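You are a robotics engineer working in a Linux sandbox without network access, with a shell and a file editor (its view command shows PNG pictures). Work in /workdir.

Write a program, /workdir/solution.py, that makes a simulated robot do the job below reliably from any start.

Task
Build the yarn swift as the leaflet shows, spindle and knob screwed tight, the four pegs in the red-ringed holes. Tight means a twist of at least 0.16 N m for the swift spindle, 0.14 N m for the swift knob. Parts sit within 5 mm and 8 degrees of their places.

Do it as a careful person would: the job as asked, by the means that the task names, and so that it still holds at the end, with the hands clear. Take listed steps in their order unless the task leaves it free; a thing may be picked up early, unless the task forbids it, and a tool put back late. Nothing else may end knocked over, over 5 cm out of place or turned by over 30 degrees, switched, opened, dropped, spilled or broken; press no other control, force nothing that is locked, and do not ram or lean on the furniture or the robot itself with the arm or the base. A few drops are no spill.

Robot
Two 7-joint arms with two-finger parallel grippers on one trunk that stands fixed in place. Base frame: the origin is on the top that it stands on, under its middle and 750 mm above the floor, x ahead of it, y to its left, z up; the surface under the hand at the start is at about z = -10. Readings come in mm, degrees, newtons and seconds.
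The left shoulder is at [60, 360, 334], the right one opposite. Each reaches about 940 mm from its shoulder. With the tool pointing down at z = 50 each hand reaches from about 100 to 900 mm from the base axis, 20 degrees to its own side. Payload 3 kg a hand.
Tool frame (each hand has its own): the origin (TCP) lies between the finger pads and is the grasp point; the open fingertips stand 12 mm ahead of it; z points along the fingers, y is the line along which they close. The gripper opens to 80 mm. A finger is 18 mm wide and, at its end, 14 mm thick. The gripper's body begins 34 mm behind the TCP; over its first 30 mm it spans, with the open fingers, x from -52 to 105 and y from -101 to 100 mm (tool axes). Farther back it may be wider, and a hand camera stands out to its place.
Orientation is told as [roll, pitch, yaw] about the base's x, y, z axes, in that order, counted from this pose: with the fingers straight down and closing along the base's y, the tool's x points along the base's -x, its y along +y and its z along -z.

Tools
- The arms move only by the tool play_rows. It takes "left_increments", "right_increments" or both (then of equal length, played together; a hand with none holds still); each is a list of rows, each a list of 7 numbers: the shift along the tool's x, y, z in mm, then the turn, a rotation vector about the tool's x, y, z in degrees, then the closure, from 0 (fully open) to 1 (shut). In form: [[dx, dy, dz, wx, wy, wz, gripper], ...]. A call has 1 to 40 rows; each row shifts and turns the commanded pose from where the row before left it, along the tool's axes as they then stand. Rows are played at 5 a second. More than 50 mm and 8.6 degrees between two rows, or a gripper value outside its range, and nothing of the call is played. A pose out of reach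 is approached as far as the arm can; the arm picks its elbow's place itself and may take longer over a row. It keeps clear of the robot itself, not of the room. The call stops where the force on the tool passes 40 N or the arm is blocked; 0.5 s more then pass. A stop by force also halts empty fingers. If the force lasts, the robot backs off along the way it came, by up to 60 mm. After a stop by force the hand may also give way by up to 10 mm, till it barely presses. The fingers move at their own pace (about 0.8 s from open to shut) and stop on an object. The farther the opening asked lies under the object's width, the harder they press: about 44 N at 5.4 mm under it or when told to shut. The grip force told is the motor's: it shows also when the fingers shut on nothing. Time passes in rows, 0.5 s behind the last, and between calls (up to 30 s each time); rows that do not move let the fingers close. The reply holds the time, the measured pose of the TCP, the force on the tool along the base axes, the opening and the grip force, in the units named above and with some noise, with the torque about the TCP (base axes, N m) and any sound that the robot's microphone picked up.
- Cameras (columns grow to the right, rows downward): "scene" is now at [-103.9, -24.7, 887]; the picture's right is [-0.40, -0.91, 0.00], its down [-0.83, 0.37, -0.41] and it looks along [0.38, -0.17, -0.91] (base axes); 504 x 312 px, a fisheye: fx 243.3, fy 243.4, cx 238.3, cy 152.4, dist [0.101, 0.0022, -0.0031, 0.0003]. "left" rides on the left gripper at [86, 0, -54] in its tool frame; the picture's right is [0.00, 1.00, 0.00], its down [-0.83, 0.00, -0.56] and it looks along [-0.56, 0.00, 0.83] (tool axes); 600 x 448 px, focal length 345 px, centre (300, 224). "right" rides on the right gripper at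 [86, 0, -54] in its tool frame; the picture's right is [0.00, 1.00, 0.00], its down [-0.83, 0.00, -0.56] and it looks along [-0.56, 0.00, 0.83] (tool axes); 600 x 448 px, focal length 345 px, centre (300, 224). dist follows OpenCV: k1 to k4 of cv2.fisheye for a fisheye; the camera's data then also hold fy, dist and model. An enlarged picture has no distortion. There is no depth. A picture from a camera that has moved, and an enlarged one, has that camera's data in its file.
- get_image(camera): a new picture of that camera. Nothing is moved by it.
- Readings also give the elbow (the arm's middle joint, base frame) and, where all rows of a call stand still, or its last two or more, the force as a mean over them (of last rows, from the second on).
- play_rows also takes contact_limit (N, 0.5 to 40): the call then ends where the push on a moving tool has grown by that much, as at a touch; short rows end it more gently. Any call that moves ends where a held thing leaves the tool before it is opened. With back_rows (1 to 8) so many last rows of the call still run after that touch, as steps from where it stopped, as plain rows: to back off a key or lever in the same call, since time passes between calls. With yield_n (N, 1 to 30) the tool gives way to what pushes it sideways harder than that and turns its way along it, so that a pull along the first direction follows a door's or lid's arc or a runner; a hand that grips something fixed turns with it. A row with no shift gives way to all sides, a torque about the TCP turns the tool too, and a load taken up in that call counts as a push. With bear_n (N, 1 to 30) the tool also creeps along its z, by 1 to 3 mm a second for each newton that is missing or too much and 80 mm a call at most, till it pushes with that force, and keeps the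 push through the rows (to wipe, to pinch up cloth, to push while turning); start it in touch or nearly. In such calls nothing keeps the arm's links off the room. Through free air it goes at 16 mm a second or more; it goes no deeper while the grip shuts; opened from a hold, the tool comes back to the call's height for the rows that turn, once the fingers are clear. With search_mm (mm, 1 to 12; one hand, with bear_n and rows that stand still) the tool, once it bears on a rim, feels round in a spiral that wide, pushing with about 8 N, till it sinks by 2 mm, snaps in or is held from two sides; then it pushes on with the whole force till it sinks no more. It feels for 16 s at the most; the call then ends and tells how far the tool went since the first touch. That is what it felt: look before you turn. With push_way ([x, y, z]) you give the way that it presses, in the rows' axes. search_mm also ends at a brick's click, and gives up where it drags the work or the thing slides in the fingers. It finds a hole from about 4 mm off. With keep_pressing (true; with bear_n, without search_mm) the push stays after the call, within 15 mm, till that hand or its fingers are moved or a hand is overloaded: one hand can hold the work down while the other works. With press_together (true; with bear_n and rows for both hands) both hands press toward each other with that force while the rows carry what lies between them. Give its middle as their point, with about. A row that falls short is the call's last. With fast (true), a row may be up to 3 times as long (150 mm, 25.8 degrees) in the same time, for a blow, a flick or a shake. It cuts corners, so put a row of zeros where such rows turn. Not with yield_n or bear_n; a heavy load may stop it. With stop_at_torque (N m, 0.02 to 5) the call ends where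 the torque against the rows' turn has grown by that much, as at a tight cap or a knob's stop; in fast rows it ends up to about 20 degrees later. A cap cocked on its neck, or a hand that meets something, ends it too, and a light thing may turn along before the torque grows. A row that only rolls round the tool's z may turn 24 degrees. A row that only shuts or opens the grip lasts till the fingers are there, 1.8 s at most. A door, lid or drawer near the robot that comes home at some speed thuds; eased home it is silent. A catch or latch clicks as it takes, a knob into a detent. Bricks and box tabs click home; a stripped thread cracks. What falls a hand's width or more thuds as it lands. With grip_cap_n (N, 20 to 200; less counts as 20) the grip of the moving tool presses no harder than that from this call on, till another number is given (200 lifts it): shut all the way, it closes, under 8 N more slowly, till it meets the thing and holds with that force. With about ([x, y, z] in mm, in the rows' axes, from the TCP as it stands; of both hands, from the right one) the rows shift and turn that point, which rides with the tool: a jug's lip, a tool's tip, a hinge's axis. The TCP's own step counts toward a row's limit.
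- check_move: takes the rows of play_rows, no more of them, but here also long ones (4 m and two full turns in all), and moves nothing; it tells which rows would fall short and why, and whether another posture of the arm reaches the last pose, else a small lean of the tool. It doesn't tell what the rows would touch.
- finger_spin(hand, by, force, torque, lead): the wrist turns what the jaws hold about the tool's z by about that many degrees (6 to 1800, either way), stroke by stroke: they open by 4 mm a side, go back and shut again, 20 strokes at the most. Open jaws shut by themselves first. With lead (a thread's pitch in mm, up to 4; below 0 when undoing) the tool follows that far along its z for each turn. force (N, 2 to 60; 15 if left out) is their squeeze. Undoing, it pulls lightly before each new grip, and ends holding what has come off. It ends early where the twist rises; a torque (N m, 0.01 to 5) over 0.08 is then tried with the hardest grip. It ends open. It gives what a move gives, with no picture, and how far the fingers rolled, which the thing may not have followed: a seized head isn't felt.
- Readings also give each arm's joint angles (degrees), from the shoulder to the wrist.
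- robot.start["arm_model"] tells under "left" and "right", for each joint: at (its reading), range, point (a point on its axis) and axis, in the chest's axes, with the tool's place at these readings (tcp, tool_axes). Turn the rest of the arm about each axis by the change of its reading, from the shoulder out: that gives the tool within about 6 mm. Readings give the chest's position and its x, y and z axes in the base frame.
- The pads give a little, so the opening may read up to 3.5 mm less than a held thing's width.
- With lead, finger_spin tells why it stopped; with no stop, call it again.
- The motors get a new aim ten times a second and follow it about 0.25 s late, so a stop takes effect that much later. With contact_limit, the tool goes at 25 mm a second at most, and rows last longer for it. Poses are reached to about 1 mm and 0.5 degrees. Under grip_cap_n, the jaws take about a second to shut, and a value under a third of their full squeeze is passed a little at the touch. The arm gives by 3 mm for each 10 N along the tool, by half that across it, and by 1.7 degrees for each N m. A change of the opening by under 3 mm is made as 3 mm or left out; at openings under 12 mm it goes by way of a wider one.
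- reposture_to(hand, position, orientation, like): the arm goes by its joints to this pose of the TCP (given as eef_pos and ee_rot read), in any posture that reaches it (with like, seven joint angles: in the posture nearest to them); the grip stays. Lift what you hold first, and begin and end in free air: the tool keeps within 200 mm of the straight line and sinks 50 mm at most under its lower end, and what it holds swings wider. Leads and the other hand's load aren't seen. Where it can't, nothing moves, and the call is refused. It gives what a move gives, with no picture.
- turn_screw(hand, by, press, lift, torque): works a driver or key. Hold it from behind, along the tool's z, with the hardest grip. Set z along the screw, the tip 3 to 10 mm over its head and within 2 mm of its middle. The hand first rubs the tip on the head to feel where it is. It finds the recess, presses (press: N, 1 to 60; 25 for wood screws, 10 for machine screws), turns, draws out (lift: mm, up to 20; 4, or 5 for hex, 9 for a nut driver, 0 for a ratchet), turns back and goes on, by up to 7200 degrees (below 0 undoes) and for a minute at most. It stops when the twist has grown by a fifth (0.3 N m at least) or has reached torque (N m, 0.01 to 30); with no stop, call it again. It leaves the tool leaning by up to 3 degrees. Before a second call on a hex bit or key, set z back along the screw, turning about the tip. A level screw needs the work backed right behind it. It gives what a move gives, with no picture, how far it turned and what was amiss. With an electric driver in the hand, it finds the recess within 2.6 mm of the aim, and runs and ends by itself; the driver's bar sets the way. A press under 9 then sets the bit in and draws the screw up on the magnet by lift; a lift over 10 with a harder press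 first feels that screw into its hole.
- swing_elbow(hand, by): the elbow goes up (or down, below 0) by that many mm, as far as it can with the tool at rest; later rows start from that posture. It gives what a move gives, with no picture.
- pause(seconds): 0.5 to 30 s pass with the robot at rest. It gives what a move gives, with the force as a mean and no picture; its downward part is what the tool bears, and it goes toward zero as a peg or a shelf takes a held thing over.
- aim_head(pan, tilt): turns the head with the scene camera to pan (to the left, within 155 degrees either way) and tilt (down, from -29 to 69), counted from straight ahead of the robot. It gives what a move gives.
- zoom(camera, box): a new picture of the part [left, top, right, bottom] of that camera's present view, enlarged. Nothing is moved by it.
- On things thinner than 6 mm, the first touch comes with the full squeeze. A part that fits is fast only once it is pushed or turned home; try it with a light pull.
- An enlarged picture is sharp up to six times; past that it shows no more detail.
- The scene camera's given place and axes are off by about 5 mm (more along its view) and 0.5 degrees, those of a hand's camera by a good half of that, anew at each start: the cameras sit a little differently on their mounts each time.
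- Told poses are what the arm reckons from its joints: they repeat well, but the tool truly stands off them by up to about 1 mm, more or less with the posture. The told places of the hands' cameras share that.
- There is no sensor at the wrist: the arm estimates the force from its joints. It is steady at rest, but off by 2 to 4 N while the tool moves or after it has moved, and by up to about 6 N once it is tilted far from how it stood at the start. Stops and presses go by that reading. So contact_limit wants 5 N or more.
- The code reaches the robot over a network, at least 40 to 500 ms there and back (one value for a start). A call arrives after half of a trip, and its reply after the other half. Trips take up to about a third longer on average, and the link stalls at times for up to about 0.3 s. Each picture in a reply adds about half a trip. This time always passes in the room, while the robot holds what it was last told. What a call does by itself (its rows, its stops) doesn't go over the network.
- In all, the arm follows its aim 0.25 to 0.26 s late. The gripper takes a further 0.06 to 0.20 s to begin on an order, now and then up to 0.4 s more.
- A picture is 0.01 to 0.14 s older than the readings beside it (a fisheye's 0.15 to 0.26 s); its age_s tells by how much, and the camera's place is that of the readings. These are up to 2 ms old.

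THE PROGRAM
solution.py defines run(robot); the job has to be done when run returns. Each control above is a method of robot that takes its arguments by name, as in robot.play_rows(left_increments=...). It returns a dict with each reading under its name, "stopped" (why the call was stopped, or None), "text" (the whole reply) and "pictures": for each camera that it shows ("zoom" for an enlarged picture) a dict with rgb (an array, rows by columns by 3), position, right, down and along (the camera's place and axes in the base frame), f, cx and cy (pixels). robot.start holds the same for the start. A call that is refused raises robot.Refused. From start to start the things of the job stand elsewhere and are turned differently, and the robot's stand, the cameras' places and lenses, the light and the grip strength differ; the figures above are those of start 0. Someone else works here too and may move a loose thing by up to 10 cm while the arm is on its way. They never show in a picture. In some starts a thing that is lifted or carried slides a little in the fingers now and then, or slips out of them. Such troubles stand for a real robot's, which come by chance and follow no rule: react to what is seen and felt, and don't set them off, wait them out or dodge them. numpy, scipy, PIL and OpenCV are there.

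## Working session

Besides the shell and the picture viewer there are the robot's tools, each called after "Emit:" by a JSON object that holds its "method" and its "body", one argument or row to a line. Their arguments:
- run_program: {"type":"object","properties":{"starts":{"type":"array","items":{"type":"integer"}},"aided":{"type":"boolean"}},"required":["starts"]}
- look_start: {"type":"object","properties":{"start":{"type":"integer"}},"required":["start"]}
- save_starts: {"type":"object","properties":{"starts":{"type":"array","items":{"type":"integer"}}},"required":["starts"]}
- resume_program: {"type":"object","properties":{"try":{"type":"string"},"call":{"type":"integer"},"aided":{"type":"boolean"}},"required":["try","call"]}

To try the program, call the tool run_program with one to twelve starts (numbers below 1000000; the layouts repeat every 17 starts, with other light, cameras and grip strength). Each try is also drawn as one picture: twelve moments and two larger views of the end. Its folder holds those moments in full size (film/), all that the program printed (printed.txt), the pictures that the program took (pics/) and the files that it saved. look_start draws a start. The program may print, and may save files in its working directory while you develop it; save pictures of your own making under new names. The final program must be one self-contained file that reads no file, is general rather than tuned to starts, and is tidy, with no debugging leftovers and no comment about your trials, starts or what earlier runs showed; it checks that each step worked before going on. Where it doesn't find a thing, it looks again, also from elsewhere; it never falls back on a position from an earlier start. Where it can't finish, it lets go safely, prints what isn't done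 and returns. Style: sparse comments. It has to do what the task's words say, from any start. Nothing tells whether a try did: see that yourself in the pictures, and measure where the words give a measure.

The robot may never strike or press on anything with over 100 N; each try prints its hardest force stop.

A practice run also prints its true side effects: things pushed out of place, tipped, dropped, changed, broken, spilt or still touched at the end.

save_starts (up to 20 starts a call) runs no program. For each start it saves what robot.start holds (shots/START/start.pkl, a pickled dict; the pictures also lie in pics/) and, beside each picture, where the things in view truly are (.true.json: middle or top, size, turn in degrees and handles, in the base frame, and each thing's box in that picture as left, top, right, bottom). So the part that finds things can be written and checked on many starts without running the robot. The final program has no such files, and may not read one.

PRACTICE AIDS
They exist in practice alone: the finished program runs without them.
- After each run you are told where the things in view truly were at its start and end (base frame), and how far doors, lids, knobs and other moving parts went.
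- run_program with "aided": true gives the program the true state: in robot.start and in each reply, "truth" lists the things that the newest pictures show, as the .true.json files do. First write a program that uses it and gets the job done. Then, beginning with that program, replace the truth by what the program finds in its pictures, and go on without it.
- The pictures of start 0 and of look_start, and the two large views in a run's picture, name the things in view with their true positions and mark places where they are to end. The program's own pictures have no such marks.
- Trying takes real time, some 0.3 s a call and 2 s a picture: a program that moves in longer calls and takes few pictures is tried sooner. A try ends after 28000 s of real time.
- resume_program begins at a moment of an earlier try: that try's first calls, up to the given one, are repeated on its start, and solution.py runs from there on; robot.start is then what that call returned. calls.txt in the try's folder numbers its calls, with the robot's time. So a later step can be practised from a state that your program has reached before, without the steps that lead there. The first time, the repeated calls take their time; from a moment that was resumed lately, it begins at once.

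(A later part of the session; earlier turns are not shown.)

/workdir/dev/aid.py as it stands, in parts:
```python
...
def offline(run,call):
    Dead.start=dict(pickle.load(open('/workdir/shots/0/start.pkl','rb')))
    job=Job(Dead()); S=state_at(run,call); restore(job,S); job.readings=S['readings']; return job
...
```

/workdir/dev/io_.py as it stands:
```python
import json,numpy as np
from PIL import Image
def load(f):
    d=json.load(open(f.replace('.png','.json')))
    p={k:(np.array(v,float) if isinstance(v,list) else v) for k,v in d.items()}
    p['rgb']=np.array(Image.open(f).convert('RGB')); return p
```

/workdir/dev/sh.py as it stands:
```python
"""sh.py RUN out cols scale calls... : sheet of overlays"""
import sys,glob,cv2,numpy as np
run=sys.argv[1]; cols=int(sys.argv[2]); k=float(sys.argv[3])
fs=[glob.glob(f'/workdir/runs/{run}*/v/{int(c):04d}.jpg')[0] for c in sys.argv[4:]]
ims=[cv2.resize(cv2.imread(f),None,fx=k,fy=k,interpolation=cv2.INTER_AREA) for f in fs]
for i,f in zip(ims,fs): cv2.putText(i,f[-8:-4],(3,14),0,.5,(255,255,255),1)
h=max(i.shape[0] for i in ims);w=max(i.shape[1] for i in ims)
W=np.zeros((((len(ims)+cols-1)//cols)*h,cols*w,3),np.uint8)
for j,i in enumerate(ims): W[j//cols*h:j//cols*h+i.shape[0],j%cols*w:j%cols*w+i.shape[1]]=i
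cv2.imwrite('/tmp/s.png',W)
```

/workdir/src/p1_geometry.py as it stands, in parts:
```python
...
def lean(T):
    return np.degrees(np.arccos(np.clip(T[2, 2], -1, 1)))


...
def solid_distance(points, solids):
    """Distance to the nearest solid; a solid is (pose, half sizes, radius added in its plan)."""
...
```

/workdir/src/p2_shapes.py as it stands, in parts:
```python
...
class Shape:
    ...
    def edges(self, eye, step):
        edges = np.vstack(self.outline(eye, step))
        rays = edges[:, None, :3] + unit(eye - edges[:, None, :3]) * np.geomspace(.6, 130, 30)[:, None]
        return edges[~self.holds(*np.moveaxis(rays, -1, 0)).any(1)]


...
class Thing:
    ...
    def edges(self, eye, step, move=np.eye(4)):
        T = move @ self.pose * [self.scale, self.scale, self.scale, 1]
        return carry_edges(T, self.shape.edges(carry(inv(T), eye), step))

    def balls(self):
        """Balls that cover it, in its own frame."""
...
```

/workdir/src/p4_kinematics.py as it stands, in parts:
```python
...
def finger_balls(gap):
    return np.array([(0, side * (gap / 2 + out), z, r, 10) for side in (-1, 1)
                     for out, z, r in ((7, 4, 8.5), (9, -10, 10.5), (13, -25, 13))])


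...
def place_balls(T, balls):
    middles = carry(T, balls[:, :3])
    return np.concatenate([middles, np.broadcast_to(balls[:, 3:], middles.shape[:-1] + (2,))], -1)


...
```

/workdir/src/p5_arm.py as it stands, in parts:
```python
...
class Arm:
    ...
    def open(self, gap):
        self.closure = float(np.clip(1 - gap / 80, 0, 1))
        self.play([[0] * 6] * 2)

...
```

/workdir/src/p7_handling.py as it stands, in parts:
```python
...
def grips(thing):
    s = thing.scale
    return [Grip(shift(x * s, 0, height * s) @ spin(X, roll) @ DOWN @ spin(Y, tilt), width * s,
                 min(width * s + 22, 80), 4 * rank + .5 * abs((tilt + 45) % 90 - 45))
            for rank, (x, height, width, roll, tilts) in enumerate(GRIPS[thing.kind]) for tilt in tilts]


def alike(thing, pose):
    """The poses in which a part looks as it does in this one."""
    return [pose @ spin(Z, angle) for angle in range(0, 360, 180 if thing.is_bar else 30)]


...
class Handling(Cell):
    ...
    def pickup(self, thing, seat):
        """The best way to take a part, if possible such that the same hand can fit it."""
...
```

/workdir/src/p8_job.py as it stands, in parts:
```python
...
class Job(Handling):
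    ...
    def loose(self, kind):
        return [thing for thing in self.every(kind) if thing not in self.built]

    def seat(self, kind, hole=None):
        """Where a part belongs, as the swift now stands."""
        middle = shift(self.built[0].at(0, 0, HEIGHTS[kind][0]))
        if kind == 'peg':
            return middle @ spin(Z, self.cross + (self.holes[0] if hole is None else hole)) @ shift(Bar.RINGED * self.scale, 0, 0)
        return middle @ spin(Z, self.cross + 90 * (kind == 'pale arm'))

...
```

```bash
cd /workdir && cat src/p7_handling.py
```

```text
# ---------------------------------------------------------------- taking and carrying

# Where the jaws may take a part: offset along its x, height, width between the pads, the hand's roll round x and its tilts.
GRIPS = {
    'spindle': [(0, 101, 12, 0, (0,)), (0, 42, 36, 0, (-90, -75, -105, -120)), (0, 30, 36, 0, (105, 120)),
                (0, 52, 36, 0, (-90, -75, -60, 90, 75, 60))],
    'washer': [(0, 9, 56, 0, (0, 12, -12))],
    'knob': [(0, 26, 32, 0, (0, 15, -15, 30)), (0, 23, 32, 0, (-45,))],
    'peg': [(0, 89, 13, 0, (0, 15, -15, 30, -30, 45, -45)), (0, 48, 13, 0, (-90, 90, -120, 120))],
}
GRIPS['dark arm'] = GRIPS['pale arm'] = [(36, 15, 30, 0, (0,)), (46, 15, 30, 0, (0, 15, -15, 30)), (-60, 11, 22, 90, (0, -15)),
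                                         (-60, 11, 22, -90, (0, -15)), (46, 7, 30, 180, (0, 15)), (-60, 15, 30, 0, (0,))]
# How far over its seat a held part leaves that seat in the camera's sight.
SIGHT = {'spindle': 55, 'washer': 80, 'dark arm': 60, 'pale arm': 60, 'knob': 32, 'peg': 42}
SCREWED = ('spindle', 'knob')
DETOUR, GRIP_CAP = 120., 38.
Grip = namedtuple('Grip', 'pose width opening cost')
Option = namedtuple('Option', 'cost arm grip pose path aside posture', defaults=[np.inf] + [None] * 6)


def grips(thing):
    s = thing.scale
    return [Grip(shift(x * s, 0, height * s) @ spin(X, roll) @ DOWN @ spin(Y, tilt), width * s,
                 min(width * s + 22, 80), 4 * rank + .5 * abs((tilt + 45) % 90 - 45))
            for rank, (x, height, width, roll, tilts) in enumerate(GRIPS[thing.kind]) for tilt in tilts]


def alike(thing, pose):
    """The poses in which a part looks as it does in this one."""
    return [pose @ spin(Z, angle) for angle in range(0, 360, 180 if thing.is_bar else 30)]


def facing(thing, pose, model):
    """The turn about its own z that leaves a part's pose as good as it is and makes it face as the model does."""
    angle = heading((inv(pose) @ model)[:3, 0])
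    return spin(Z, 180 * round(angle / 180) if thing.is_bar else angle)


def paths(point, low, high):
    """Ways down to a point, as offsets from it, with their costs: straight, slanting in under a shoulder, or short."""
    out = outward(point)
    return [([high * Z, low * Z], 0), ([.6 * high * out + .75 * high * Z, low * Z], 8),
            ([.8 * high * out + (low + 15) * Z, low * Z], 16), ([(low + 25) * Z, low * Z], 24)]


class Handling(Cell):
    def approach(self, arm, grip, thing, poses, ways, solids, sidesteps=(0 * Z,)):
        """The best way for an arm to come down on a part in one of the poses, at first aside by one of the sidesteps."""
        best = Option()
        for (path, extra), pose, aside in itertools.product(ways, poses, sidesteps):
            tool, extra, aside = pose @ grip.pose, extra + grip.cost, pose[:3, :3] @ aside
            if extra >= best.cost or abs(tool[2, 1]) > .15 or lean(tool @ DOWN) > 50:
                continue
            balls, stops = place_balls(pose, thing.balls()), [path[0] + aside, path[1] + aside, path[1]]
            swept = balls[:, :3] + np.linspace(stops[:2], stops[1:], 6).reshape(-1, 1, 3)
            if (solid_distance(swept, solids) > balls[:, 3]).all():
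                cost, q = arm.reach([shift(stop) @ tool for stop in stops] + [tool], grip.opening, solids, best.cost - extra)
                best = cheapest([best, Option(cost + extra, arm, grip, pose, path, aside, q)])
        return best

    def delivery(self, arm, grip, thing, seat):
        """The best way for an arm that has this grip on a part to bring it to its seat."""
        solids, extra = self.solids([thing] + self.every('spindle')), 0
        if thing.is_bar and grip.pose[0, 3] < 0:  # its middle hole is out of the camera's sight
            return Option()
        if thing.kind in SCREWED:
            axial = grips(thing)[0]
            extra = min(arm.reach([pose @ axial.pose], axial.opening, solids, rolling=True)[0] for pose in alike(thing, seat)[::4])
            if extra == np.inf:
                return Option()
        ways = paths(seat[:3, 3], SIGHT[thing.kind], 100)
        sidesteps = [75 * Y, -75 * Y] if thing.is_bar else [grip.pose[:3, 2] * [-60, -60, 0]]
        option = self.approach(arm, grip, thing, alike(thing, seat), ways, solids, sidesteps)
        return option._replace(cost=option.cost + 2 * extra)

    def pickup(self, thing, seat):
        """The best way to take a part, if possible such that the same hand can fit it."""
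        best, top = Option(), max(thing.edges(thing.spot + 1e3 * Z, 4)[:, 2])
        for grip, arm in itertools.product(grips(thing), self.arms):
            if 2 * grip.cost < best.cost:
                ways = paths(thing.spot, max(top - (thing.pose @ grip.pose)[2, 3], 6) + 21, 170)
                option = self.approach(arm, grip, thing, alike(thing, thing.pose), ways, self.solids([thing]))
                if option.cost < best.cost:
                    onward = self.delivery(arm, grip, thing, seat).cost
                    if onward > DETOUR:
                        onward = DETOUR + min(self.delivery(arm.other, grips(thing)[0], thing, seat).cost, DETOUR)
                    best = cheapest([best, option._replace(cost=option.cost + onward)])
        return best

    def close_on(self, arm, thing, grip):
        arm.shut(GRIP_CAP)
        if not -4 < arm.gap - grip.width < 2.5:
            arm.open(grip.opening)
            raise Setback(f'the jaws missed the {thing.kind}')
        arm.load, arm.hold, arm.grip = thing, inv(grip.pose), grip

    def release(self, arm):
        arm.load = None
        arm.open(arm.grip.opening)

    def take(self, thing, option):
        _, arm, grip, thing.pose, path, _, posture = option

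        def grasp():
            tool = thing.pose @ grip.pose
            return shift(0, 0, max(self.table + .7 + abs(tool[2, :3]) @ [9, 0, 12] - tool[2, 3], 0)) @ tool

        arm.open(grip.opening)
        arm.visit(posture)
        for offset in path:
            arm.go(shift(offset) @ grasp())
            if arm.faces(thing.middle) and not self.track(arm, thing):
                self.forget(thing)
                raise Setback(f'the {thing.kind} is gone')
            if not near(thing.pose, option.pose, 10, 8):
                raise Setback(f'the {thing.kind} has moved')
            arm.trail.append(grasp()[:3, 3] + offset)
        arm.go(shift(path[-1]) @ grasp(), exact=True)
        arm.go(grasp(), 8, exact=True)
        self.close_on(arm, thing, grip)
        arm.hold = inv(grasp()) @ thing.pose
        self.leave_stand(thing)
        arm.retreat()

    def inspect(self, arm, viewer=None):
        """Sees how the part now sits between an arm's fingers; tells whether that is about as expected."""
        thing, tool, expected = arm.load, arm.tool, arm.hold
        if not arm.gripping:
            raise Setback(f'the {thing.kind} slipped out')
        thing.pose = tool @ expected
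        spread = [2, 2, 2, 1, 2, 1] if viewer else [2, .3, 2, .5, 2, .5]

        def refit(guess, margin, starts=lambda view: [np.eye(4)]):
            view = (viewer or arm).look(guess.spine[:3 if thing.kind == 'peg' and not viewer else None], margin)
            return guess.moved(*fit(view, [guess], spread, 3, tool, starts=starts(view)))

        def slides(view):
            spots, centred = carry(tool, np.mgrid[-15:16:1.5, :1, -15:19:1.5].reshape(3, -1).T), shift(-tool[:3, 3])
            moves = [move @ centred for turns in np.arange(-62, 63, 2).reshape(7, -1)
                     for move in search(view, thing.moved(centred), turns, spots, 1.2, 2, tool[:3, 1])]
            return [np.eye(4)] + [move for move in moves if clears_hand(thing.moved(move))]

        def clears_hand(guess):
            return solid_distance(carry(tool, [arm.mount[:3, 3], (0, 0, -55), (-34, 0, -66)]), guess.solids()).min() > 14

        found = refit(thing, 28)
        if found.score < .65:
            slid = refit(thing, 70, slides)
            if not near(slid.pose, found.pose, 1.5, 1.5):
                slid = refit(slid, 28)
                found = slid if slid.score > found.score + .06 and clears_hand(slid) else found
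        if found.score < .3:
            raise Setback(f'the {thing.kind} is not seen in the hand')
        thing.pose, thing.score, arm.hold = found.pose, found.score, inv(tool) @ found.pose
        return near(inv(arm.hold), inv(expected), 8, 6)

    def hand_over(self, giver):
        """Passes a part to the other hand, which takes it by its top; tells whether there was room for that."""
        thing, taker, grip = giver.load, giver.other, grips(giver.load)[-1 if giver.load.is_bar else 0]
        solids, back, best = self.solids(), shift(0, 0, -80), (np.inf, None, None)
        spots = [(380, 0, 330), (330, 0, 420), (420, 80, 420)]
        for tilt, spot, turn in itertools.product((45, 20, 85), spots, range(0, 360, 90)):
            tool = shift(spot) @ spin(X, -tilt * giver.side) @ spin(Z, turn) @ DOWN
            _, toward, up = (tool @ giver.hold)[:3, 2]
            if up < -.2 or toward * taker.side < .2 or best[0] < 15:
                continue
            cost, q = giver.reach([tool @ back, tool], giver.grip.opening, solids)
            if cost < best[0]:
                q = giver.linkage.follow(q[None], tool)[0][0]
                body = giver.body(q)[:-len(thing.balls())]
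                for pose in alike(thing, tool @ giver.hold):
                    more, posture = taker.reach([pose @ grip.pose @ back, pose @ grip.pose], grip.opening, solids, other=body)
                    best = cheapest([best, (cost + more, q, posture)])
        if best[0] == np.inf:
            return False
        giver.visit(best[1])
        taker.open(grip.opening)
        taker.travel(best[2])
        for distance in (45, 0):
            if not self.inspect(giver, taker):
                raise Setback(f'the {thing.kind} slid in the fingers')
            taker.trail.append(taker.tool[:3, 3])
            thing.pose = thing.pose @ facing(thing, thing.pose, taker.tool @ inv(grip.pose))
            taker.go(thing.pose @ grip.pose @ shift(0, 0, -distance), 12, exact=True)
        self.close_on(taker, thing, grip)
        self.release(giver)
        giver.move(giver.tool @ back)
        taker.trail = []
        giver.park()
        return True

    def set_down(self, arm, seat):
        """Lays the held part on the table, where it can be taken anew with a grip that suits its seat."""
        thing, solids, foot = arm.load, self.solids(), self.built[0]
        grip = arm.grip._replace(pose=inv(arm.hold))
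        rests = [scaled(T, self.scale) for form, T, _, _ in RESTS[thing.kind] if form == thing.kind]
        rests = [shift(0, 0, T[2, 3]) @ spin(Z, turn) @ spin(rotvec(T)) for T in rests
                 for turn in range(0, 360, 45 if thing.is_bar or lean(T) > 45 else 360)]
        spots = np.mgrid[160:561:40, -480:481:40, :1].reshape(3, -1).T + self.table * Z
        spots = spots[self.on_table(spots, 230 if thing.is_bar else 130)]
        away = norm(spots - foot.spot, axis=1)
        room = np.minimum(solid_distance(spots + 20 * Z, solids), away - 190)
        options = []
        for spot in spots[np.argsort(.1 * away - np.minimum(room, 100))]:
            poses = [shift(spot) @ T for T in rests]
            poses = [pose for T in poses if solid_distance(carry(T, thing.balls()[:, :3]), solids).min() > 45
                     for pose in alike(thing, T)]
            option = self.approach(arm, grip, thing, poses, paths(spot, 40, 170)[:1], solids)
            if option.arm:
                thing.pose = option.pose
                options.append(option._replace(cost=option.cost + min(self.pickup(thing, seat).cost, 500)))
            if len(options) == 5:
                break
        option = cheapest(options, Option())
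        if not option.arm:
            raise Setback(f'no room to set the {thing.kind} down')
        arm.visit(option.posture)
        for offset in option.path:
            arm.go(shift(offset) @ option.pose @ grip.pose)
            arm.trail.append(arm.tool[:3, 3])
        arm.lower(shift(0, 0, -.5) @ option.pose @ grip.pose, 6)
        self.release(arm)
        thing.pose = option.pose
        arm.retreat()
```

```bash
cd /workdir && cat src/p8_job.py; cat dev/trial.py dev/drops.py dev/aid.py dev/rep.sh dev/ed.py; cat solution.py
```

```text
# ---------------------------------------------------------------- the job

ORDER = ['spindle', 'washer', 'dark arm', 'pale arm', 'knob'] + ['peg'] * 4
# Over the table: where a part's underside ends up, and where it begins to enter.
HEIGHTS = {'spindle': (56, 70), 'washer': (141.3, 181), 'dark arm': (145.3, 181), 'pale arm': (145.3, 181),
           'knob': (169.3, 181), 'peg': (151.3, 167.3)}
# The thread's pitch, its length, and the twist that is asked for.
THREADS = {'spindle': (1.5, 10, .16), 'knob': (1.25, 7.7, .14)}
FIRST_TURN, SCREW_GRIP, SEATED, PATIENCE = 240., 30., 2.5, 15


class Job(Handling):
    def __init__(self, robot):
        super().__init__(robot)
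        self.cross, self.holes, self.threaded = 0., [0, 90, 180, 270], None

    def loose(self, kind):
        return [thing for thing in self.every(kind) if thing not in self.built]

    def seat(self, kind, hole=None):
        """Where a part belongs, as the swift now stands."""
        middle = shift(self.built[0].at(0, 0, HEIGHTS[kind][0]))
        if kind == 'peg':
            return middle @ spin(Z, self.cross + (self.holes[0] if hole is None else hole)) @ shift(Bar.RINGED * self.scale, 0, 0)
        return middle @ spin(Z, self.cross + 90 * (kind == 'pale arm'))

    def tell_bars_apart(self):
        bars = sorted(self.loose('dark arm') + self.loose('pale arm'), key=lambda bar: bar.paleness)
        if len(bars) == 2 and all(lean(bar.pose) < 10 for bar in bars):
            for bar, kind in zip(bars, ('dark arm', 'pale arm')):
                bar.kind = bar.form = kind

    def choose_cross(self):
        """Settles the angle of the arms that leaves the most room for what follows; tells whether the knob stays in reach."""
        real, options = self.things, []
        parts = [thing for kind in ORDER[2:5] for thing in self.loose(kind)]
        pegs = sorted(self.loose('peg'), key=lambda peg: -solid_distance(peg.middle, FIXTURES[4:]))
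        for self.cross in range(0, 180, 15):
            self.things, cost, knob_free = list(real), 0, True
            for thing, hole in zip(parts + pegs, [0] * len(parts) + self.holes):
                if cost > cheapest(options)[0]:
                    break
                placed = Thing(thing.kind, thing.kind, self.seat(thing.kind, hole), thing.scale)
                effort = min(self.pickup(thing, placed.pose).cost, 60 if thing.kind == 'knob' else 400)
                cost += effort
                knob_free &= thing.kind != 'knob' or effort < 60
                self.things.remove(thing)
                if thing.is_bar:
                    cost += np.maximum(60 - solid_distance(placed.spine[[0, -1]], self.solids(parts + pegs)), 0).sum()
                self.things.append(placed)
            options.append((cost, self.cross, knob_free))
        self.things = real
        _, self.cross, knob_free = cheapest(options)
        return knob_free

    @property
    def hub(self):
        return shift(self.built[0].at(0, 0, 145))

    def tipped(self, angle):
        """The move by which the cross tips, within its play, toward the next peg's hole."""
        return nudge(self.hub @ spin(Z, self.cross + self.holes[0]), [0, 0, 0, 0, angle, 0])

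    def watch(self, arm, kind):
        """Brings the swift's place and the angle of its arms up to date; returns the picture and a part's seat in it."""
        marks = [thing for thing in self.built if thing.kind == 'spindle' or thing.is_bar] or self.built
        seat, (tip, tips) = self.seat(kind), (1, (0, 3, -3)) if kind == 'peg' else (.05, (0,))
        view = arm.look(seat[:3, 3] + 16 * Z, {'spindle': 70, 'pale arm': 55}.get(kind, 40))
        move, score = fit(view, marks, [3, 3, .1, tip, tip, 3], 5, self.hub, self.seen_solids(marks), map(self.tipped, tips))
        if score < .35:
            self.find_swift(arm)
            raise Setback('the swift is not where it was')
        seen = move @ seat
        self.follow_swift(shift(*seen[:2, 3], 0) @ spin(Z, heading(move[:3, 0])) @ shift(*-seat[:2, 3], 0))
        return view, seen

    def follow_swift(self, move):
        for thing in self.built:
            thing.pose = move @ thing.pose
        self.cross += heading(move[:3, 0])

    def find_swift(self, arm):
        """Looks from higher up where the foot stands and how far the arms have spun."""
        arm.retreat()
        foot, view, solids = self.built[0], arm.look(), self.seen_solids(self.built)
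        for found in self.candidates(view, 'foot', RESTS['foot'][0], solids, foot.spot[:2] + [[-130], [130]], 4)[:1]:
            self.follow_swift(shift(*(found.spot - foot.spot)[:2], 0))
        bars = [thing for thing in self.built if thing.is_bar]
        if bars:
            starts = [nudge(self.hub, [0, 0, 0, 0, 0, angle]) for angle in range(-44, 45, 4)]
            move, score = fit(view, bars, [1, 1, 0, 0, 0, 3], 7, self.hub, solids, starts)
            if score > .3:
                self.follow_swift(move)

    def measure(self, view, seat, thing, heights=(0, 4, 8, 12)):
        """How far a part stands proud of its seat; infinite if it is not seen there."""
        tip, turn = 3 if thing.kind == 'peg' else 1 if thing.is_bar else .3, 2 * thing.is_bar
        guess = Thing(thing.kind, thing.kind, seat, self.scale)
        move, thing.score = fit(view, [guess], [.4, .4, 3, tip, tip, turn], 3, shift(guess.at(0, 0, 12)),
                                self.seen_solids([thing]), [shift(0, 0, height) for height in heights])
        if thing.score < .3:
            return np.inf
        thing.pose = move @ seat
        return thing.spot[2] - seat[2, 3]

    def bring(self, thing):
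        """Gets a part into a hand that can fit it; returns the way to its seat."""
        passed = False
        for _ in range(5):
            seat = self.seat(thing.kind)
            arm = next((arm for arm in self.arms if arm.load is thing), None) or self.fetch(thing, seat)
            self.inspect(arm)
            option = self.delivery(arm, arm.grip._replace(pose=inv(arm.hold)), thing, seat)
            if option.cost < DETOUR:
                return option
            worthwhile = self.delivery(arm.other, grips(thing)[0], thing, seat).cost < DETOUR or lean(arm.hold @ DOWN) > 55
            passed = worthwhile and not passed and self.hand_over(arm)
            if not passed:
                self.set_down(arm, seat)
        raise Setback(f'the {thing.kind} cannot be brought to its place')

    def fetch(self, thing, seat):
        thing.misses += 1
        if thing.misses > 5:
            self.forget(thing)
            self.mirages.append(thing)
            raise Setback(f'the {thing.kind} cannot be taken')
        option = self.pickup(thing, seat)
        if not option.arm:
            thing.pose = thing.pose @ spin(Z, 0 if thing.is_bar else 10)
            raise Setback(f'the {thing.kind} cannot be reached')
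        self.take(thing, option)
        thing.misses = 0
        return option.arm

    def carrying(self, arm, offset):
        """The tool's pose that puts the held part at an offset from its seat."""
        seat = self.seat(arm.load.kind)
        return shift(offset) @ seat @ facing(arm.load, seat, arm.tool @ arm.hold) @ inv(arm.hold)

    def insert(self, thing, option):
        """Lines the held part up by sight and lowers it till it sits, or till its thread is about to take."""
        arm, kind = option.arm, thing.kind
        arm.visit(option.posture)
        for last, offset in enumerate(option.path):
            arm.go(self.carrying(arm, offset + option.aside))
            arm.trail.append(self.carrying(arm, offset)[:3, 3])
            if not self.inspect(arm):
                raise Setback(f'the {kind} slid in the fingers')
            if last or arm.faces(option.pose[:3, 3]):
                view, seat = self.watch(arm, kind)
        if kind == 'peg':
            holes = carry(seat, np.array([(x - Bar.RINGED, 0, 16) for x in Bar.HOLES]) * self.scale)
            if Bar.HOLES[np.argmax([redness(view, hole, self.scale) for hole in holes])] != Bar.RINGED:
                raise Setback('the hole under the peg has no red ring')
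        gap = np.diff(HEIGHTS[kind])[0] * self.scale
        if kind in SCREWED:
            arm.go(self.carrying(arm, (gap + 20) * Z))
            arm.turn_about(self.seat(kind)[:3, 3], -max(self.first_turn(arm) - arm.roll_left, 0))
        rest, beyond = (THREADS[kind][1] * self.scale, 2.5) if kind in SCREWED else (1., 1.)
        for aside in np.vstack([0 * Z, circle(1.3, 0, 1)[::2, :3]]):
            arm.go(self.carrying(arm, aside + (gap + 6) * Z), exact=True)
            short = arm.lower(self.carrying(arm, aside + (rest - beyond) * Z), 7)
            if not arm.gripping:
                break
            if short < beyond + 2:
                return
        arm.barred.append(arm.tool)
        raise Setback(f'the {kind} did not go in')

    @staticmethod
    def first_turn(arm):
        return FIRST_TURN if lean(arm.hold @ DOWN) < 4 else 0

    def press_home(self, arm, thing):
        """Lets go of an inserted part and sees that it is seated; pushes it harder if not."""
        for force in (15, 20, 25):
            if thing.kind == 'peg':
                arm.move(self.tipped(4) @ self.carrying(arm, -(5 + .3 * force) * Z), 1.5, contact_limit=force)
                arm.move(self.carrying(arm, -Z), 2, contact_limit=12)
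            elif force > 15:
                arm.lower(self.carrying(arm, -2 * Z), force / 2)
            self.release(arm)
            held, thing.pose = thing.pose, self.seat(thing.kind)
            proud = self.measure(*self.watch(arm, thing.kind), thing)
            if proud < SEATED + .1 * (force - 20):
                return
            self.close_on(arm, thing, arm.grip)
            arm.hold = inv(arm.tool) @ shift(0, 0, thing.spot[2] - held[2, 3]) @ held
        raise Setback(f'the {thing.kind} did not go home')

    def start_thread(self, arm, thing):
        turn = self.first_turn(arm)
        arm.turn_about(self.seat(thing.kind)[:3, 3], turn, THREADS[thing.kind][0] * turn / 360)
        self.release(arm)
        self.threaded = thing

    def screw(self, thing):
        """Turns a part down its thread, until the fingers slip on it with more than the twist asked for."""
        kind, s, seat = thing.kind, self.scale, self.seat(thing.kind)
        pitch, length, wanted = THREADS[kind]
        height, width = (125 * s - 33, 36 * s) if kind == 'spindle' else (26 * s, 32 * s)
        arm, proud = self.hover(thing, seat), thing.spot[2] - seat[2, 3]
        for _ in range(16):
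            arm.open(width + 20)
            arm.wind(STROKE[arm.side][0])
            proud = self.measure(arm.look(thing.spine, 32), seat, thing, (proud - 3, proud, proud + 3))
            if proud > length * s + 4:
                self.threaded = None
                raise Setback(f'the {kind} has come off its thread')
            arm.go(frame(seat[:3, 3] + (proud + height + 3) * Z, -Z, arm.tool[:3, 0]), 8, exact=True)
            arm.move(shift(0, 0, -3) @ arm.tool, 1.5, contact_limit=6)
            arm.shut(SCREW_GRIP)
            stroke = arm.roll_left - (160 if proud < .4 else 0)
            stiff = arm.roll(stroke, np.clip(proud, 0, pitch * stroke / 360), stop_at_torque=.45)
            if (stiff or proud < 1.2) and self.twist(arm, wanted + .04) > wanted:
                if proud < SEATED:
                    self.threaded = None
                    return
                arm.shut(SCREW_GRIP)
                arm.wind(STROKE[arm.side][0])
        raise Setback(f'the {kind} did not get tight')

    def hover(self, thing, seat):
        """An empty hand that points straight down on a part on its thread."""
        for arm in self.arms:
            if arm.trail and lean(arm.tool @ DOWN) < 4:
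                return arm
        option = cheapest(self.delivery(arm, grips(thing)[0], thing, seat) for arm in self.arms)
        if not option.arm:
            raise Setback(f'the {thing.kind} cannot be reached')
        option.arm.visit(option.posture)
        option.arm.open(60)
        for offset in option.path:
            option.arm.go(shift(offset + 10 * Z) @ option.pose @ option.grip.pose)
            option.arm.trail.append(option.arm.tool[:3, 3])
        return option.arm

    def twist(self, arm, wanted):
        """The twist that the gripped part withstands, read as the drop in torque when the jaws let go."""
        drops, opening = [0], arm.gap + 20
        while max(drops) < wanted and len(drops) <= (3 if max(drops) < .07 else 12):
            if arm.roll_left < 30:
                arm.open(opening)
                arm.wind(STROKE[arm.side][0])
            arm.shut(SCREW_GRIP)
            arm.roll(20, stop_at_torque=.5)
            for _ in range(3):
                arm.roll(.12)
            loaded = arm.reading('torque')[2]
            arm.open(opening)
            drops.append(loaded - arm.reading('torque')[2])
        return max(drops)

    def add(self, kind):
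        if not self.loose(kind):
            self.mirages = []
            raise Setback(f'the {kind} was not found')
        if kind == 'dark arm' and not any(arm.load for arm in self.arms):
            self.tell_bars_apart()
            if not self.choose_cross():
                self.set_down(self.fetch(self.loose('knob')[0], self.seat('knob')), self.seat('knob'))
                self.choose_cross()
        for arm in self.arms:
            if arm.load and (arm.load.kind != kind or self.setbacks % 3 == 2):
                self.set_down(arm, self.seat(arm.load.kind))
        thing = self.threaded or next((arm.load for arm in self.arms if arm.load), None) or min(
            self.loose(kind), key=lambda thing: self.pickup(thing, self.seat(kind)).cost + 30 * thing.misses)
        if not self.threaded:
            option = self.bring(thing)
            self.insert(thing, option)
            (self.start_thread if kind in SCREWED else self.press_home)(option.arm, thing)
        if self.threaded:
            self.screw(thing)
        thing.pose = self.seat(kind)
        self.built.append(thing)
        if kind == 'peg':
            self.holes.pop(0)

    def recover(self):
        """Lets go of what is no longer held and backs out."""
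        for arm in self.arms:
            if arm.load:
                arm.play([[0] * 6] * 4)
                if not arm.gripping:
                    self.forget(arm.load)
                    arm.load = None
            if not arm.load and arm.closure == 1:
                arm.open(arm.gap + 20)
            arm.retreat()

    def build(self):
        for arm in self.arms:
            arm.rise(max(340 - arm.tool[2, 3], 0))
        while len(self.built) <= len(ORDER):
            try:
                if not self.built:
                    self.orient()
                self.survey(ORDER)
                self.add(ORDER[len(self.built) - 1])
                self.setbacks = 0
            except Setback:
                self.setbacks += 1
                if self.setbacks > PATIENCE:
                    raise
            finally:
                self.recover()

    def withdraw(self):
        """Puts down what is still held and takes the hands out of the way."""
        for arm in self.arms:
            with suppress(Setback):
                if arm.load:
                    self.set_down(arm, self.seat(arm.load.kind))
            if arm.load:
                arm.trail.append(arm.tool[:3, 3])
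                arm.lower(shift(0, 0, self.table - arm.tool[2, 3]) @ arm.tool, 6)
                self.release(arm)
                arm.retreat()
        with suppress(Setback):
            self.park()


def run(robot):
    job = Job(robot)
    try:
        job.build()
        print('The swift is built.')
    except (Setback, robot.Refused) as reason:
        print(f'Stopped: {reason}. Not fitted: {", ".join(ORDER[max(len(job.built) - 1, 0):])}.')
    job.withdraw()
"""Practice wrapper: logs what the job does, saves small copies of the fitted pictures."""
exec(open('/workdir/dev/env.py').read()); exec(open('/workdir/dev/aid.py').read())
import os,traceback,builtins
np.set_printoptions(precision=1,suppress=True,linewidth=200)
LOG=[]; J=[None]; STOP=dict(setbacks=99,built=99)
class Halt(Exception): pass
def log(*a):
    with open('log.txt','a') as f: print('%4d'%J[0].spy.calls,*a,file=f)
def wrap(cls,name,before=None,after=None):
    f=getattr(cls,name)
    def g(self,*a,**k):
        m=before(self,*a,**k) if before else None
        r=f(self,*a,**k)
        if after: after(self,m,r,*a,**k)
        return r
    setattr(cls,name,g)
def d6(T): return np.r_[T[:3,3],rotvec(T)]
_init=Setback.__init__
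def _sb(self,*a): Exception.__init__(self,*a); log('SETBACK',*a); keep(J[0]); STOP['setbacks']-=1
Setback.__init__=_sb
wrap(Job,'orient',None,lambda s,m,r:log('orient',round(s.table,1),round(s.scale,3),s.built[0].spot,[np.r_[(a.mount_error@a.mount-a.mount)[:3,3],rotvec(a.mount_error)*10] for a in s.arms]))
wrap(Job,'calibrate',None,lambda s,m,r,a,f:log(' cal',a.name,r and '%s %.3f %.2f'%(r.spot,r.scale,r.score)))
wrap(Job,'track',lambda s,a,t:(t.middle,t.score),lambda s,m,r,a,t:log(' track',a.name[0],t.form,bool(r),'%.2f>%.2f'%(m[1],t.score),t.middle,t.middle-m[0]))
wrap(Job,'inspect',lambda s,a,*v:a.hold,lambda s,m,r,a,*v:log(' inspect'+'2'*len(v),a.load.kind,'%.2f'%a.load.score,d6(a.hold@inv(m))))
wrap(Job,'watch',lambda s,a,k:(s.seat(k),s.cross),lambda s,m,r,a,k:log(' watch',k,'%.2f'%FIT[0],(s.seat(k)-m[0])[:2,3],'%.1f'%(s.cross-m[1]),'dz %.1f'%(r[1]-m[0])[2,3]))
wrap(Job,'measure',None,lambda s,m,r,v,seat,t,*h:log(' measure',t.kind,'%.2f %.1f'%(t.score,r),'true',true_proud(s,t,seat)))
wrap(Arm,'lower',None,lambda s,m,r,*a:log(' short %.1f'%r))
def true_proud(s,t,seat):
    key={'washer':'brass','peg':'skein'}.get(t.kind,t.kind.split()[0]); T=[u for u in getattr(s.spy,'truth',[]) if key in u['name']]
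    if not T: return None
    u=min(T,key=lambda u:norm(u['centre']-seat[:3,3]))
    return '%.1f'%(u['centre'][2]-seat[2,3]-s.scale*(22 if t.is_bar else t.shape.h[-1])/2),u['tilt']
wrap(Job,'take',lambda s,t,o:log('take',t.kind,o.arm.name,'cost %.0f'%o.cost,'tilt %.0f'%lean(o.pose@o.grip.pose@DOWN),o.path[0],o.posture.round()))
wrap(Job,'insert',lambda s,t,o,*a:log('insert',t.kind,o.arm.name,'cost %.0f'%o.cost,o.path[0],o.posture.round()))
wrap(Job,'close_on',None,lambda s,m,r,a,t,g:log(' gap %.1f of %.1f'%(a.gap,g.width),a.reading('gripper_force'),a.reading('wrist_force')))
wrap(Job,'hand_over',lambda s,a:log('hand_over',a.name))
wrap(Job,'set_down',lambda s,a,*x:log('set_down',a.name))
wrap(Job,'choose_cross',None,lambda s,m,r:log('cross',s.cross,r))
wrap(Job,'twist',lambda s,a,t:s.spy.calls,lambda s,m,r,a,t:log(' twist %.2f'%r,(s.spy.calls-m)//6))
def _added(s,m,r,k):
    log('ADDED',k,'t=%.0f'%s.readings['time'])
    if len(s.built)>STOP['built']: raise Halt
wrap(Job,'add',None,_added)
def _rec(s):
    if STOP['setbacks']<0: raise Halt
wrap(Job,'recover',_rec)
FIT=[0]; GAP={}; _fit=fit
def fit(view,things,spread,reach,pivot,solids=(),starts=(np.eye(4),)):
    move,score=_fit(view,things,spread,reach,pivot,solids,starts); FIT[0]=score
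    if view.size[0]<1000 and score>=getattr(view,'best',0):
        view.best=score; im=rgb_of(view).copy()
        for t in things: im=draw(view,im,view.expected_edges(t,list(solids),move),1,(0,200,255))
        Image.fromarray(im).save('v/%04d.jpg'%J[0].spy.calls,quality=80)
    return move,score
def keep(job): pickle.dump(snapshot(job),open('s/%04d.pkl'%job.spy.calls,'wb'))
RESUME=[]
_jinit=Job.__init__
def _ji(self,robot):
    if RESUME:
        pics={n:robot.get_image(camera=n)['pictures'][n] for n in SIDES}
        robot.start=dict(robot.pause(seconds=.5),pictures=pics)
    _jinit(self,robot); J[0]=self; os.makedirs('v',exist_ok=True); os.makedirs('s',exist_ok=True); self.spy=spy=spy_on(self)
    if RESUME: restore(self,state_at(*RESUME)); spy.calls=RESUME[1]+3
    def call(name,**k):
        keep(self)
        try: r=spy(name,**k)
        except robot.Refused as e: log('  refused',name,str(e)[:150]); raise
        if r.get('stopped'): log('  stopped',name,r['stopped'][11:].replace(' hand','').replace('the ','')[:36])
        for a in self.arms:
            if a.load and a.closure==1 and abs(a.gap-GAP.get(a.name,0))>1.2: log('  GAP',a.name,a.load.kind,GAP.get(a.name),a.gap,name,a.tool[:3,3])
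            GAP[a.name]=a.gap
        for line in r['text'].split('\n'):
            if 'sound' in line or 'heard' in line: log('  ',line[:150])
        return r
    self.call=call
Job.__init__=_ji
_run=run
def run(robot):
    try: _run(robot)
    except Halt: pass
    except Exception: log(traceback.format_exc()); raise
    try: verdict(robot)
    except Exception as e: builtins.print('no verdict',repr(e)[:50])
    L=open('log.txt').read().split('\n')
def verdict(robot):
    T=robot.get_image(camera='scene').get('truth'); j=J[0]
    if not T or len(j.built)<10: return
    foot=[t for t in T if 'foot' in t['name']][0]; z0=foot['foot_top_z'][0]; out=[]
    for key,h in (('spindle',118.5),('brass',143.3),('dark',156.3),('pale',156.3),('knob',187.3),('skein',209.3)):
        for t in T:
            if key in t['name']: out.append('%s %.0f/%.0f/%d'%(key[:2],norm(np.subtract(t['centre'],foot['centre'])[:2])-(key=='skein')*140*j.scale,t['centre'][2]-z0-h*j.scale,t['tilt']))
    log('VERDICT',*out)
"""Practice only: opens the jaws once during the lift, to rehearse finding a part again."""
DROPS={}; ASIDE=6
def with_drops(chance):
    take=Job.take
    def t(self,thing,option):
        arm=option.arm; dice=DROPS.setdefault('dice',np.random.default_rng(int(abs(self.table)*1e6)))
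        close=self.leave_stand
        def c(*a):
            close(*a)
            if arm.load and thing.kind not in DROPS and DROPS.setdefault(thing.kind,dice.random()<chance.get(thing.kind,0)):
                up=arm.trail[0]-arm.tool[:3,3]; arm.move(shift(arm.trail.pop()-arm.tool[:3,3])@arm.tool,15)
                arm.move(shift((arm.trail[0]-arm.tool[:3,3])*.35+dice.normal(0,ASIDE,3)*[1,1,0])@arm.tool,15); log('GAP let go',thing.kind)
                T=arm.tool
                if thing.kind=='knob': arm.move(T@spin(Y,40))
                arm.open(arm.gap+12); arm.shut(GRIP_CAP); arm.move(T)
        self.leave_stand=c
        try: take(self,thing,option)
        finally: del self.leave_stand
    Job.take=t
def true_things(truth):
    """Poses from the practice truth."""
    out=[]; s=None
    for t in truth:
        if 'arm' in t['name'] and t['tilt']<3: s=t['size'][0]/380
    if s is None:
        s=[t['size'][0]/170 for t in truth if 'foot' in t['name']][0]
    for t in truth:
        n=t['name']; c=np.array(t['centre'],float)
        kind={'limestone swift foot':'foot','brass washer':'washer','dark swift arm':'dark arm','pale swift arm':'pale arm','skein peg':'peg','swift spindle':'spindle','swift knob':'knob','leaflet':'leaflet'}.get(n)
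        if kind is None: continue
        sh=SHAPES[kind]
        if kind=='leaflet':
            k=t['size'][0]/426
            out.append(Thing(kind,kind,shift(c[0],c[1],t['foot_top_z'][0])@spin(Z,t['yaw'])@shift(0,-t['size'][1]/2,0),k)); continue
        L=22 if 'arm' in kind else sh.h[-1]
        if t['tilt']>60 and 'arm' not in kind: T=shift(c)@spin(Z,t['yaw']+180)@spin(Y,90)@shift(0,0,-L*s/2)
        else: T=shift(c)@spin(Z,t['yaw'])@shift(0,0,-L*s/2)
        out.append(Thing(kind,{'washer':'washer on block','peg':'peg in block'}.get(kind,kind) if t['tilt']<20 and c[2]<100 else kind,T,s))
    return out,s
def layout(i):
    T={}
    for j in [i%17]+[k for k in (17,28,34,45,51,62) if k%17==i%17]:
        for f in sorted(glob.glob(f'/workdir/shots/{j}/pics/*.true.json')):
            for t in json.load(open(f))['things']:
                if not any(u['name']==t['name'] and norm(np.subtract(u['centre'],t['centre']))<10 for u in T.values()): T[len(T)]=t
    if i%17==10: T[99]=dict(name='leaflet',centre=[635,-274,116],size=[398,182,251],yaw=-108,tilt=0,foot_top_z=[-9,242])
    return list(T.values())

def spy_on(c):
    """Saves every enlarged picture with the readings beside it."""
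    import os; os.makedirs('d',exist_ok=True)
    call=c.call
    def spy(name,**k):
        r=call(name,**k); spy.calls+=1
        if 'truth' in r: spy.truth=r['truth']
        if name in('zoom','get_image'):
            p=dict(r['pictures']['zoom' if name=='zoom' else k['camera']]); p['rgb']=cv2.imencode('.png',p['rgb'])[1]
            pickle.dump(dict(pic=p,name=name,args=k,tag=spy.tag,readings={a:b for a,b in c.readings.items() if a not in('pictures','truth')},truth=r.get('truth')),open(f'd/{spy.calls:04d}.pkl','wb'))
        return r
    spy.calls=0; spy.tag=''; c.call=spy
    return spy
def shot(f):
    e=pickle.load(open(f,'rb')); e['pic']['rgb']=cv2.imdecode(e['pic']['rgb'],1); return e
class Replay:
    """Stands in for the robot: gives back the saved pictures of a collecting run in their order."""
    class Refused(Exception): pass
    def __init__(self,run):
        self.shots=[shot(f) for f in sorted(glob.glob(f'/workdir/runs/{run}/d/*.pkl'))]; self.i=0
        self.start=dict(pickle.load(open('/workdir/shots/0/start.pkl','rb')))
        self.truth=[e['truth'] for e in self.shots if e['name']=='get_image'][0]
    def cell(self):
        c=Cell(self); c.readings=self.shots[0]['readings']; c.park=lambda:None; return c
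    def aim_head(self,**k): return {}
    def next(self,key):
        self.i+=1; return {'pictures':{key:self.shots[self.i-1]['pic']}}
    def get_image(self,camera): return self.next(camera)
    def zoom(self,**k): return self.next('zoom')
def rgb_of(v):
    mix=np.array([[.33,.33,.33],[.8,-.8,0],[.3,.3,-.6]]); return np.clip(v.colours@inv(mix).T*115,0,255).astype(np.uint8)

def snapshot(self):
    return dict(things=[dict(vars(t)) for t in self.things],built=[self.things.index(t) for t in self.built],
        plain={k:v for k,v in vars(self).items() if k not in('robot','readings','things','built','arms','spy','call','leave_stand','mirages','threaded')},threaded=self.things.index(self.threaded) if self.threaded else None,
        readings={a:b for a,b in self.readings.items() if a not in('pictures','truth')},
        arms=[dict(mount=a.mount,mount_error=a.mount_error,hold=a.hold,closure=a.closure,trail=a.trail,grip=a.grip and tuple(a.grip),load=self.things.index(a.load) if a.load else None) for a in self.arms])
def restore(job,S):
    job.things=[]
    for d in S['things']:
        t=Thing.__new__(Thing); t.misses=0; vars(t).update(d); job.things.append(t)
    job.built=[job.things[i] for i in S['built']]; vars(job).update(S['plain']); job.threaded=None if S.get('threaded') is None else job.things[S['threaded']]
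    for a,d in zip(job.arms,S['arms']):
        vars(a).update(d); a.grip=d['grip'] and Grip(*d['grip']); a.load=None if d['load'] is None else job.things[d['load']]
def state_at(run,call):
    """The job's state as the given call returned and just before the next one."""
    return pickle.load(open(glob.glob(f'/workdir/runs/{run}*/s/{call:04d}.pkl')[0],'rb'))
class Dead:
    class Refused(Exception): pass
    start=None
def offline(run,call):
    Dead.start=dict(pickle.load(open('/workdir/shots/0/start.pkl','rb')))
    job=Job(Dead()); S=state_at(run,call); restore(job,S); job.readings=S['readings']; return job
def overview_of(f):
    import os
    fs=[g for g in sorted(glob.glob(os.path.dirname(f)+'/*.pkl')) if g>=f][:8]
    R=Replay.__new__(Replay); R.shots=[shot(g) for g in fs]; R.i=0; R.start=dict(pickle.load(open('/workdir/shots/0/start.pkl','rb')))
    c=R.cell(); return c,c.overview()
#!/bin/bash
for d in /workdir/runs/$1_start*; do s=${d##*start}; echo "== $s (L$((s%17))) added $(grep -c ADDED $d/log.txt) F=$(grep -m1 ' gap ' $d/log.txt | awk '{print $6}') $(grep twist $d/log.txt | awk '{printf "%s ",$3}')"; grep "SETBACK\|GAP let\|VERDICT\|Error\|set_down" $d/log.txt | cut -c1-170 | head -${2:-9}; done
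def edit(f,*pairs):
    import glob
    f=f if '/' in f else glob.glob(f'/workdir/src/{f}*.py')[0]
    s=open(f).read()
    for p in pairs:
        if len(p)==2:
            assert s.count(p[0])==1,(f,p[0],s.count(p[0])); s=s.replace(*p)
        else:
            a=s.index(p[0]); b=s.index(p[1],a) if p[1] else len(s); s=s[:a]+p[2]+s[b:]
    open(f,'w').write(s)
exec(open('/workdir/dev/trial.py').read()); exec(open('/workdir/dev/drops.py').read()); STOP['setbacks']=9
with_drops({'spindle':0,'washer':.7,'dark arm':.3,'pale arm':.3,'knob':0,'peg':1}); ASIDE=14
```

```bash
cd /workdir && cat dev/env.py | head -30; cat > /tmp/w.py <<'E'
exec(open('/workdir/dev/env.py').read()); exec(open('/workdir/dev/aid.py').read())
np.set_printoptions(precision=1,suppress=True,linewidth=200)
for run,call in (('045_start144',256),('045_start145',288),('045_start137',415)):
    j=offline(run,call); t=j.loose('washer')[0]
    print(run,t.form,t.middle,'lean',lean(t.pose),'table',j.table,[ (s[0][:3,3],s[2]) for s in j.stands])
    solids=j.solids([t]); b=place_balls(t.pose,t.balls())
    print(solid_distance(b[:,:3],solids),b[:,3])
    top=max(t.edges(t.spot+1e3*Z,4)[:,2])
    for g in grips(t):
        out=[]
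        for pose in alike(t,t.pose):
            tool=pose@g.pose
            fb=place_balls(tool,finger_balls(g.opening))
            out.append('%.2f/%d/%.0f'%(abs(tool[2,1]),lean(tool@DOWN),(solid_distance(fb[:,:3],solids)-fb[:,3]).min()))
        print(out)
    print(j.pickup(t,j.seat('washer')).cost)
E
python /tmp/w.py; for s in 137 144 145; do grep -n -i "washer" runs/045_start$s/log.txt | head -20; done
```

```text
import glob,sys,json,time,pickle
sys.path.insert(0,'/workdir/dev')
for _f in sorted(glob.glob('/workdir/src/p*.py')): exec(compile(open(_f).read(),_f,'exec'))
from io_ import load
from PIL import Image
def draw(view,rgb,edges,k=2,colour=(0,255,255)):
    im=rgb if rgb.shape[1]!=view.size[0] or k==1 else cv2.resize(rgb,None,fx=k,fy=k,interpolation=cv2.INTER_CUBIC)
    for u,v in view.pixels(edges[:,:3]):
        cv2.circle(im,(int(((u+.5)*k-.5)*8),int(((v+.5)*k-.5)*8)),8,colour,-1,cv2.LINE_AA,3)
    return im
def sheet(ims,cols,out,scale=1):
    h=max(i.shape[0] for i in ims);w=max(i.shape[1] for i in ims)
    W=np.zeros((((len(ims)+cols-1)//cols)*h,cols*w,3),np.uint8)
    for j,i in enumerate(ims): W[j//cols*h:j//cols*h+i.shape[0],j%cols*w:j%cols*w+i.shape[1]]=i
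    if scale!=1: W=cv2.resize(W,None,fx=scale,fy=scale,interpolation=cv2.INTER_AREA)
    Image.fromarray(W).save(out)
5:  78  track r washer on block True 0.63>0.87 [413.  108.2   5.3] [-3.5  0.1 -0.4]
46: 327 take washer left cost 2 tilt 0 [  0.   0. 170.] [ 36.  -6.  -1. 149.  -0.  37.   6.]
47: 336  track l washer on block True 0.87>0.83 [413.3 107.8   5.9] [ 0.3 -0.4  0.6]
48: 338  track l washer on block True 0.83>0.89 [413.5 107.9   6.3] [0.3 0.1 0.4]
50: 347 GAP let go washer
51: 349   GAP left washer 62.4 0.0 play_rows [399.4  78.  100.9]
52: 351 SETBACK the washer slipped out
53: 359  track l washer True 0.72>0.84 [396.9  74.2   0.4] [-0.2  1.4  2.8]
54: 359 take washer right cost 4 tilt 12 [  0.   0. 170.] [ 44.  10.   7. 136.   3.  23. -11.]
55: 368  track r washer True 0.84>0.79 [396.5  74.8  -1. ] [-0.4  0.6 -1.4]
56: 370  track r washer True 0.79>0.86 [396.6  75.   -0.8] [0.1 0.1 0.2]
59: 379   GAP right washer 50.4 15.0 play_rows [397.3  73.9 146.9]
60: 382  inspect washer 0.35 [-8.4  0.  16.9 -0.3 41.1  0.1]
61: 382 insert washer right cost 3 [  0.   0. 100.] [ 65.  17.  -4. 129.   1.  -7.   1.]
62: 383   GAP right washer 15.0 0.0 reposture_to [378.9 214.5 241.1]
63: 384 SETBACK the washer slipped out
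64: 396  track r washer on block False 0.40>0.40 [401.1  75.8   5.7] [0. 0. 0.]
65: 415  track l washer True 0.66>0.48 [405.9  76.3   1.1] [ 0.6  2.4 -7.1]
66: 415 SETBACK the washer cannot be reached
67: 415 SETBACK the washer cannot be reached
5:  78  track r washer on block True 0.62>0.87 [ 364.7 -145.1   13.4] [-0.9  0.2 -0.1]
39: 229 take washer right cost 2 tilt 0 [  0.   0. 170.] [  35.  -18.   -0.  159.   -0.   38. -115.]
40: 233  track r washer on block True 0.87>0.82 [ 364.6 -144.6   13.7] [-0.1  0.4  0.3]
41: 235  track r washer on block True 0.82>0.87 [ 364.6 -144.6   13.8] [0.  0.  0.1]
43: 244 GAP let go washer
44: 246   GAP right washer 67.9 0.0 play_rows [ 346.7 -130.9  109.5]
45: 248 SETBACK the washer slipped out
46: 256  track r washer True 0.83>0.85 [ 335.  -118.4    6.7] [-0.4 -0.3  1. ]
47: 256 SETBACK the washer cannot be reached
48: 256 SETBACK the washer cannot be reached
49: 256 SETBACK the washer cannot be reached
50: 256 SETBACK the washer cannot be reached
51: 256 SETBACK the washer cannot be reached
52: 256 SETBACK the washer cannot be taken
53: 264  track r washer True 0.36>0.85 [ 334.9 -118.3    6.8] [ 5.4  3.5 -6.7]
54: 264 SETBACK the washer cannot be reached
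55: 264 SETBACK the washer cannot be reached
56: 264 SETBACK the washer cannot be reached
5:  78  track r washer on block True 0.57>0.83 [ 394.4 -139.7    4.1] [ 0.2  1.3 -0.1]
41: 260 take washer right cost 2 tilt 0 [  0.   0. 170.] [  34.  -11.   -1.  155.   -0.   36. -146.]
42: 265  track r washer on block True 0.83>0.81 [ 394.  -140.1    4. ] [-0.4 -0.4 -0.1]
43: 267  track r washer on block True 0.81>0.86 [ 393.7 -139.9    4.2] [-0.3  0.3  0.2]
45: 276 GAP let go washer
46: 278   GAP right washer 65.9 0.0 play_rows [ 391.9 -152.    99.7]
47: 280 SETBACK the washer slipped out
48: 288  track r washer True 0.68>0.53 [ 388.4 -173.7    4.4] [-0.   0.1 -1. ]
49: 288 SETBACK the washer cannot be reached
50: 288 SETBACK the washer cannot be reached
51: 288 SETBACK the washer cannot be reached
52: 288 SETBACK the washer cannot be reached
53: 288 SETBACK the washer cannot be reached
54: 288 SETBACK the washer cannot be taken
55: 295  track r washer on block False 0.41>0.41 [ 385.4 -177.1    4.2] [0. 0. 0.]
56: 301  track r washer False 0.55>0.55 [462.  350.1   8.8] [0. 0. 0.]
57: 329  track l washer False 0.54>0.54 [ 179.5 -396.8    9.6] [0. 0. 0.]
58: 338  track r washer False 0.58>0.58 [178.9 335.2   8.9] [0. 0. 0.]
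59: 349  track l washer False 0.37>0.37 [496.2 466.2   9.7] [0. 0. 0.]
60: 378  track r washer False 0.43>0.43 [127.3 115.8   9.3] [0. 0. 0.]Traceback (most recent call last):
  File "/tmp/w.py", line 4, in <module>
    j=offline(run,call); t=j.loose('washer')[0]
                           ~~~~~~~~~~~~~~~~~^^^
IndexError: list index out of range
```

```bash
cd /workdir && sed -i "s/for run,call in .*/for run,call in (('045_start144',264),('045_start137',415),('045_start137',359)):/" /tmp/w.py && python /tmp/w.py; python dev/sh.py 045_start144 3 1 256 264; ls runs/045_start145/v | tail -22; python - <<'E'
import cv2,numpy as np
a=[cv2.imread(f'/workdir/runs/045_start{s}/v/{c:04d}.jpg') for s,c in ((144,264),(145,288),(137,415),(137,370))]
cv2.imwrite('/tmp/s.png',np.vstack([np.hstack(a[:2]),np.hstack(a[2:])]))
E
```

```text
045_start144 washer [ 334.9 -118.3    6.8] lean 10.860901541009454 table -0.6217539340699729 [(array([ 364.6, -144.6,    3.7]), np.float64(32.39759569780137)), (array([ 364.6, -144.6,   11.8]), np.float64(14.1739481177881)), (array([ 364.6, -144.7,   28. ]), np.float64(6.074549193337758))]
[7.3 7.3 7.3 7.3 7.3 7.3] [28.3 28.3 28.3 28.3 28.3 28.3]
['0.03/10/-6', '0.12/10/-18', '0.18/10/-9', '0.19/10/-12', '0.14/10/0', '0.06/10/11', '0.03/10/-6', '0.12/10/-18', '0.18/10/-9', '0.19/10/-12', '0.14/10/0', '0.06/10/11']
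['0.03/22/-10', '0.12/21/-19', '0.18/18/-8', '0.19/14/-12', '0.14/9/0', '0.06/4/11', '0.03/2/-2', '0.12/7/-18', '0.18/13/-13', '0.19/17/-13', '0.14/20/0', '0.06/22/10']
['0.03/2/-2', '0.12/7/-18', '0.18/13/-13', '0.19/17/-13', '0.14/20/0', '0.06/22/10', '0.03/22/-10', '0.12/21/-19', '0.18/18/-8', '0.19/14/-12', '0.14/9/0', '0.06/4/11']
inf
0294.jpg
0295.jpg
0300.jpg
0301.jpg
0319.jpg
0326.jpg
0327.jpg
0328.jpg
0329.jpg
0337.jpg
0338.jpg
0341.jpg
0348.jpg
0349.jpg
0356.jpg
0359.jpg
0366.jpg
0369.jpg
0377.jpg
0378.jpg
0382.jpg
0385.jpgTraceback (most recent call last):
  File "/tmp/w.py", line 4, in <module>
    j=offline(run,call); t=j.loose('washer')[0]
                           ~~~~~~~~~~~~~~~~~^^^
IndexError: list index out of range
```

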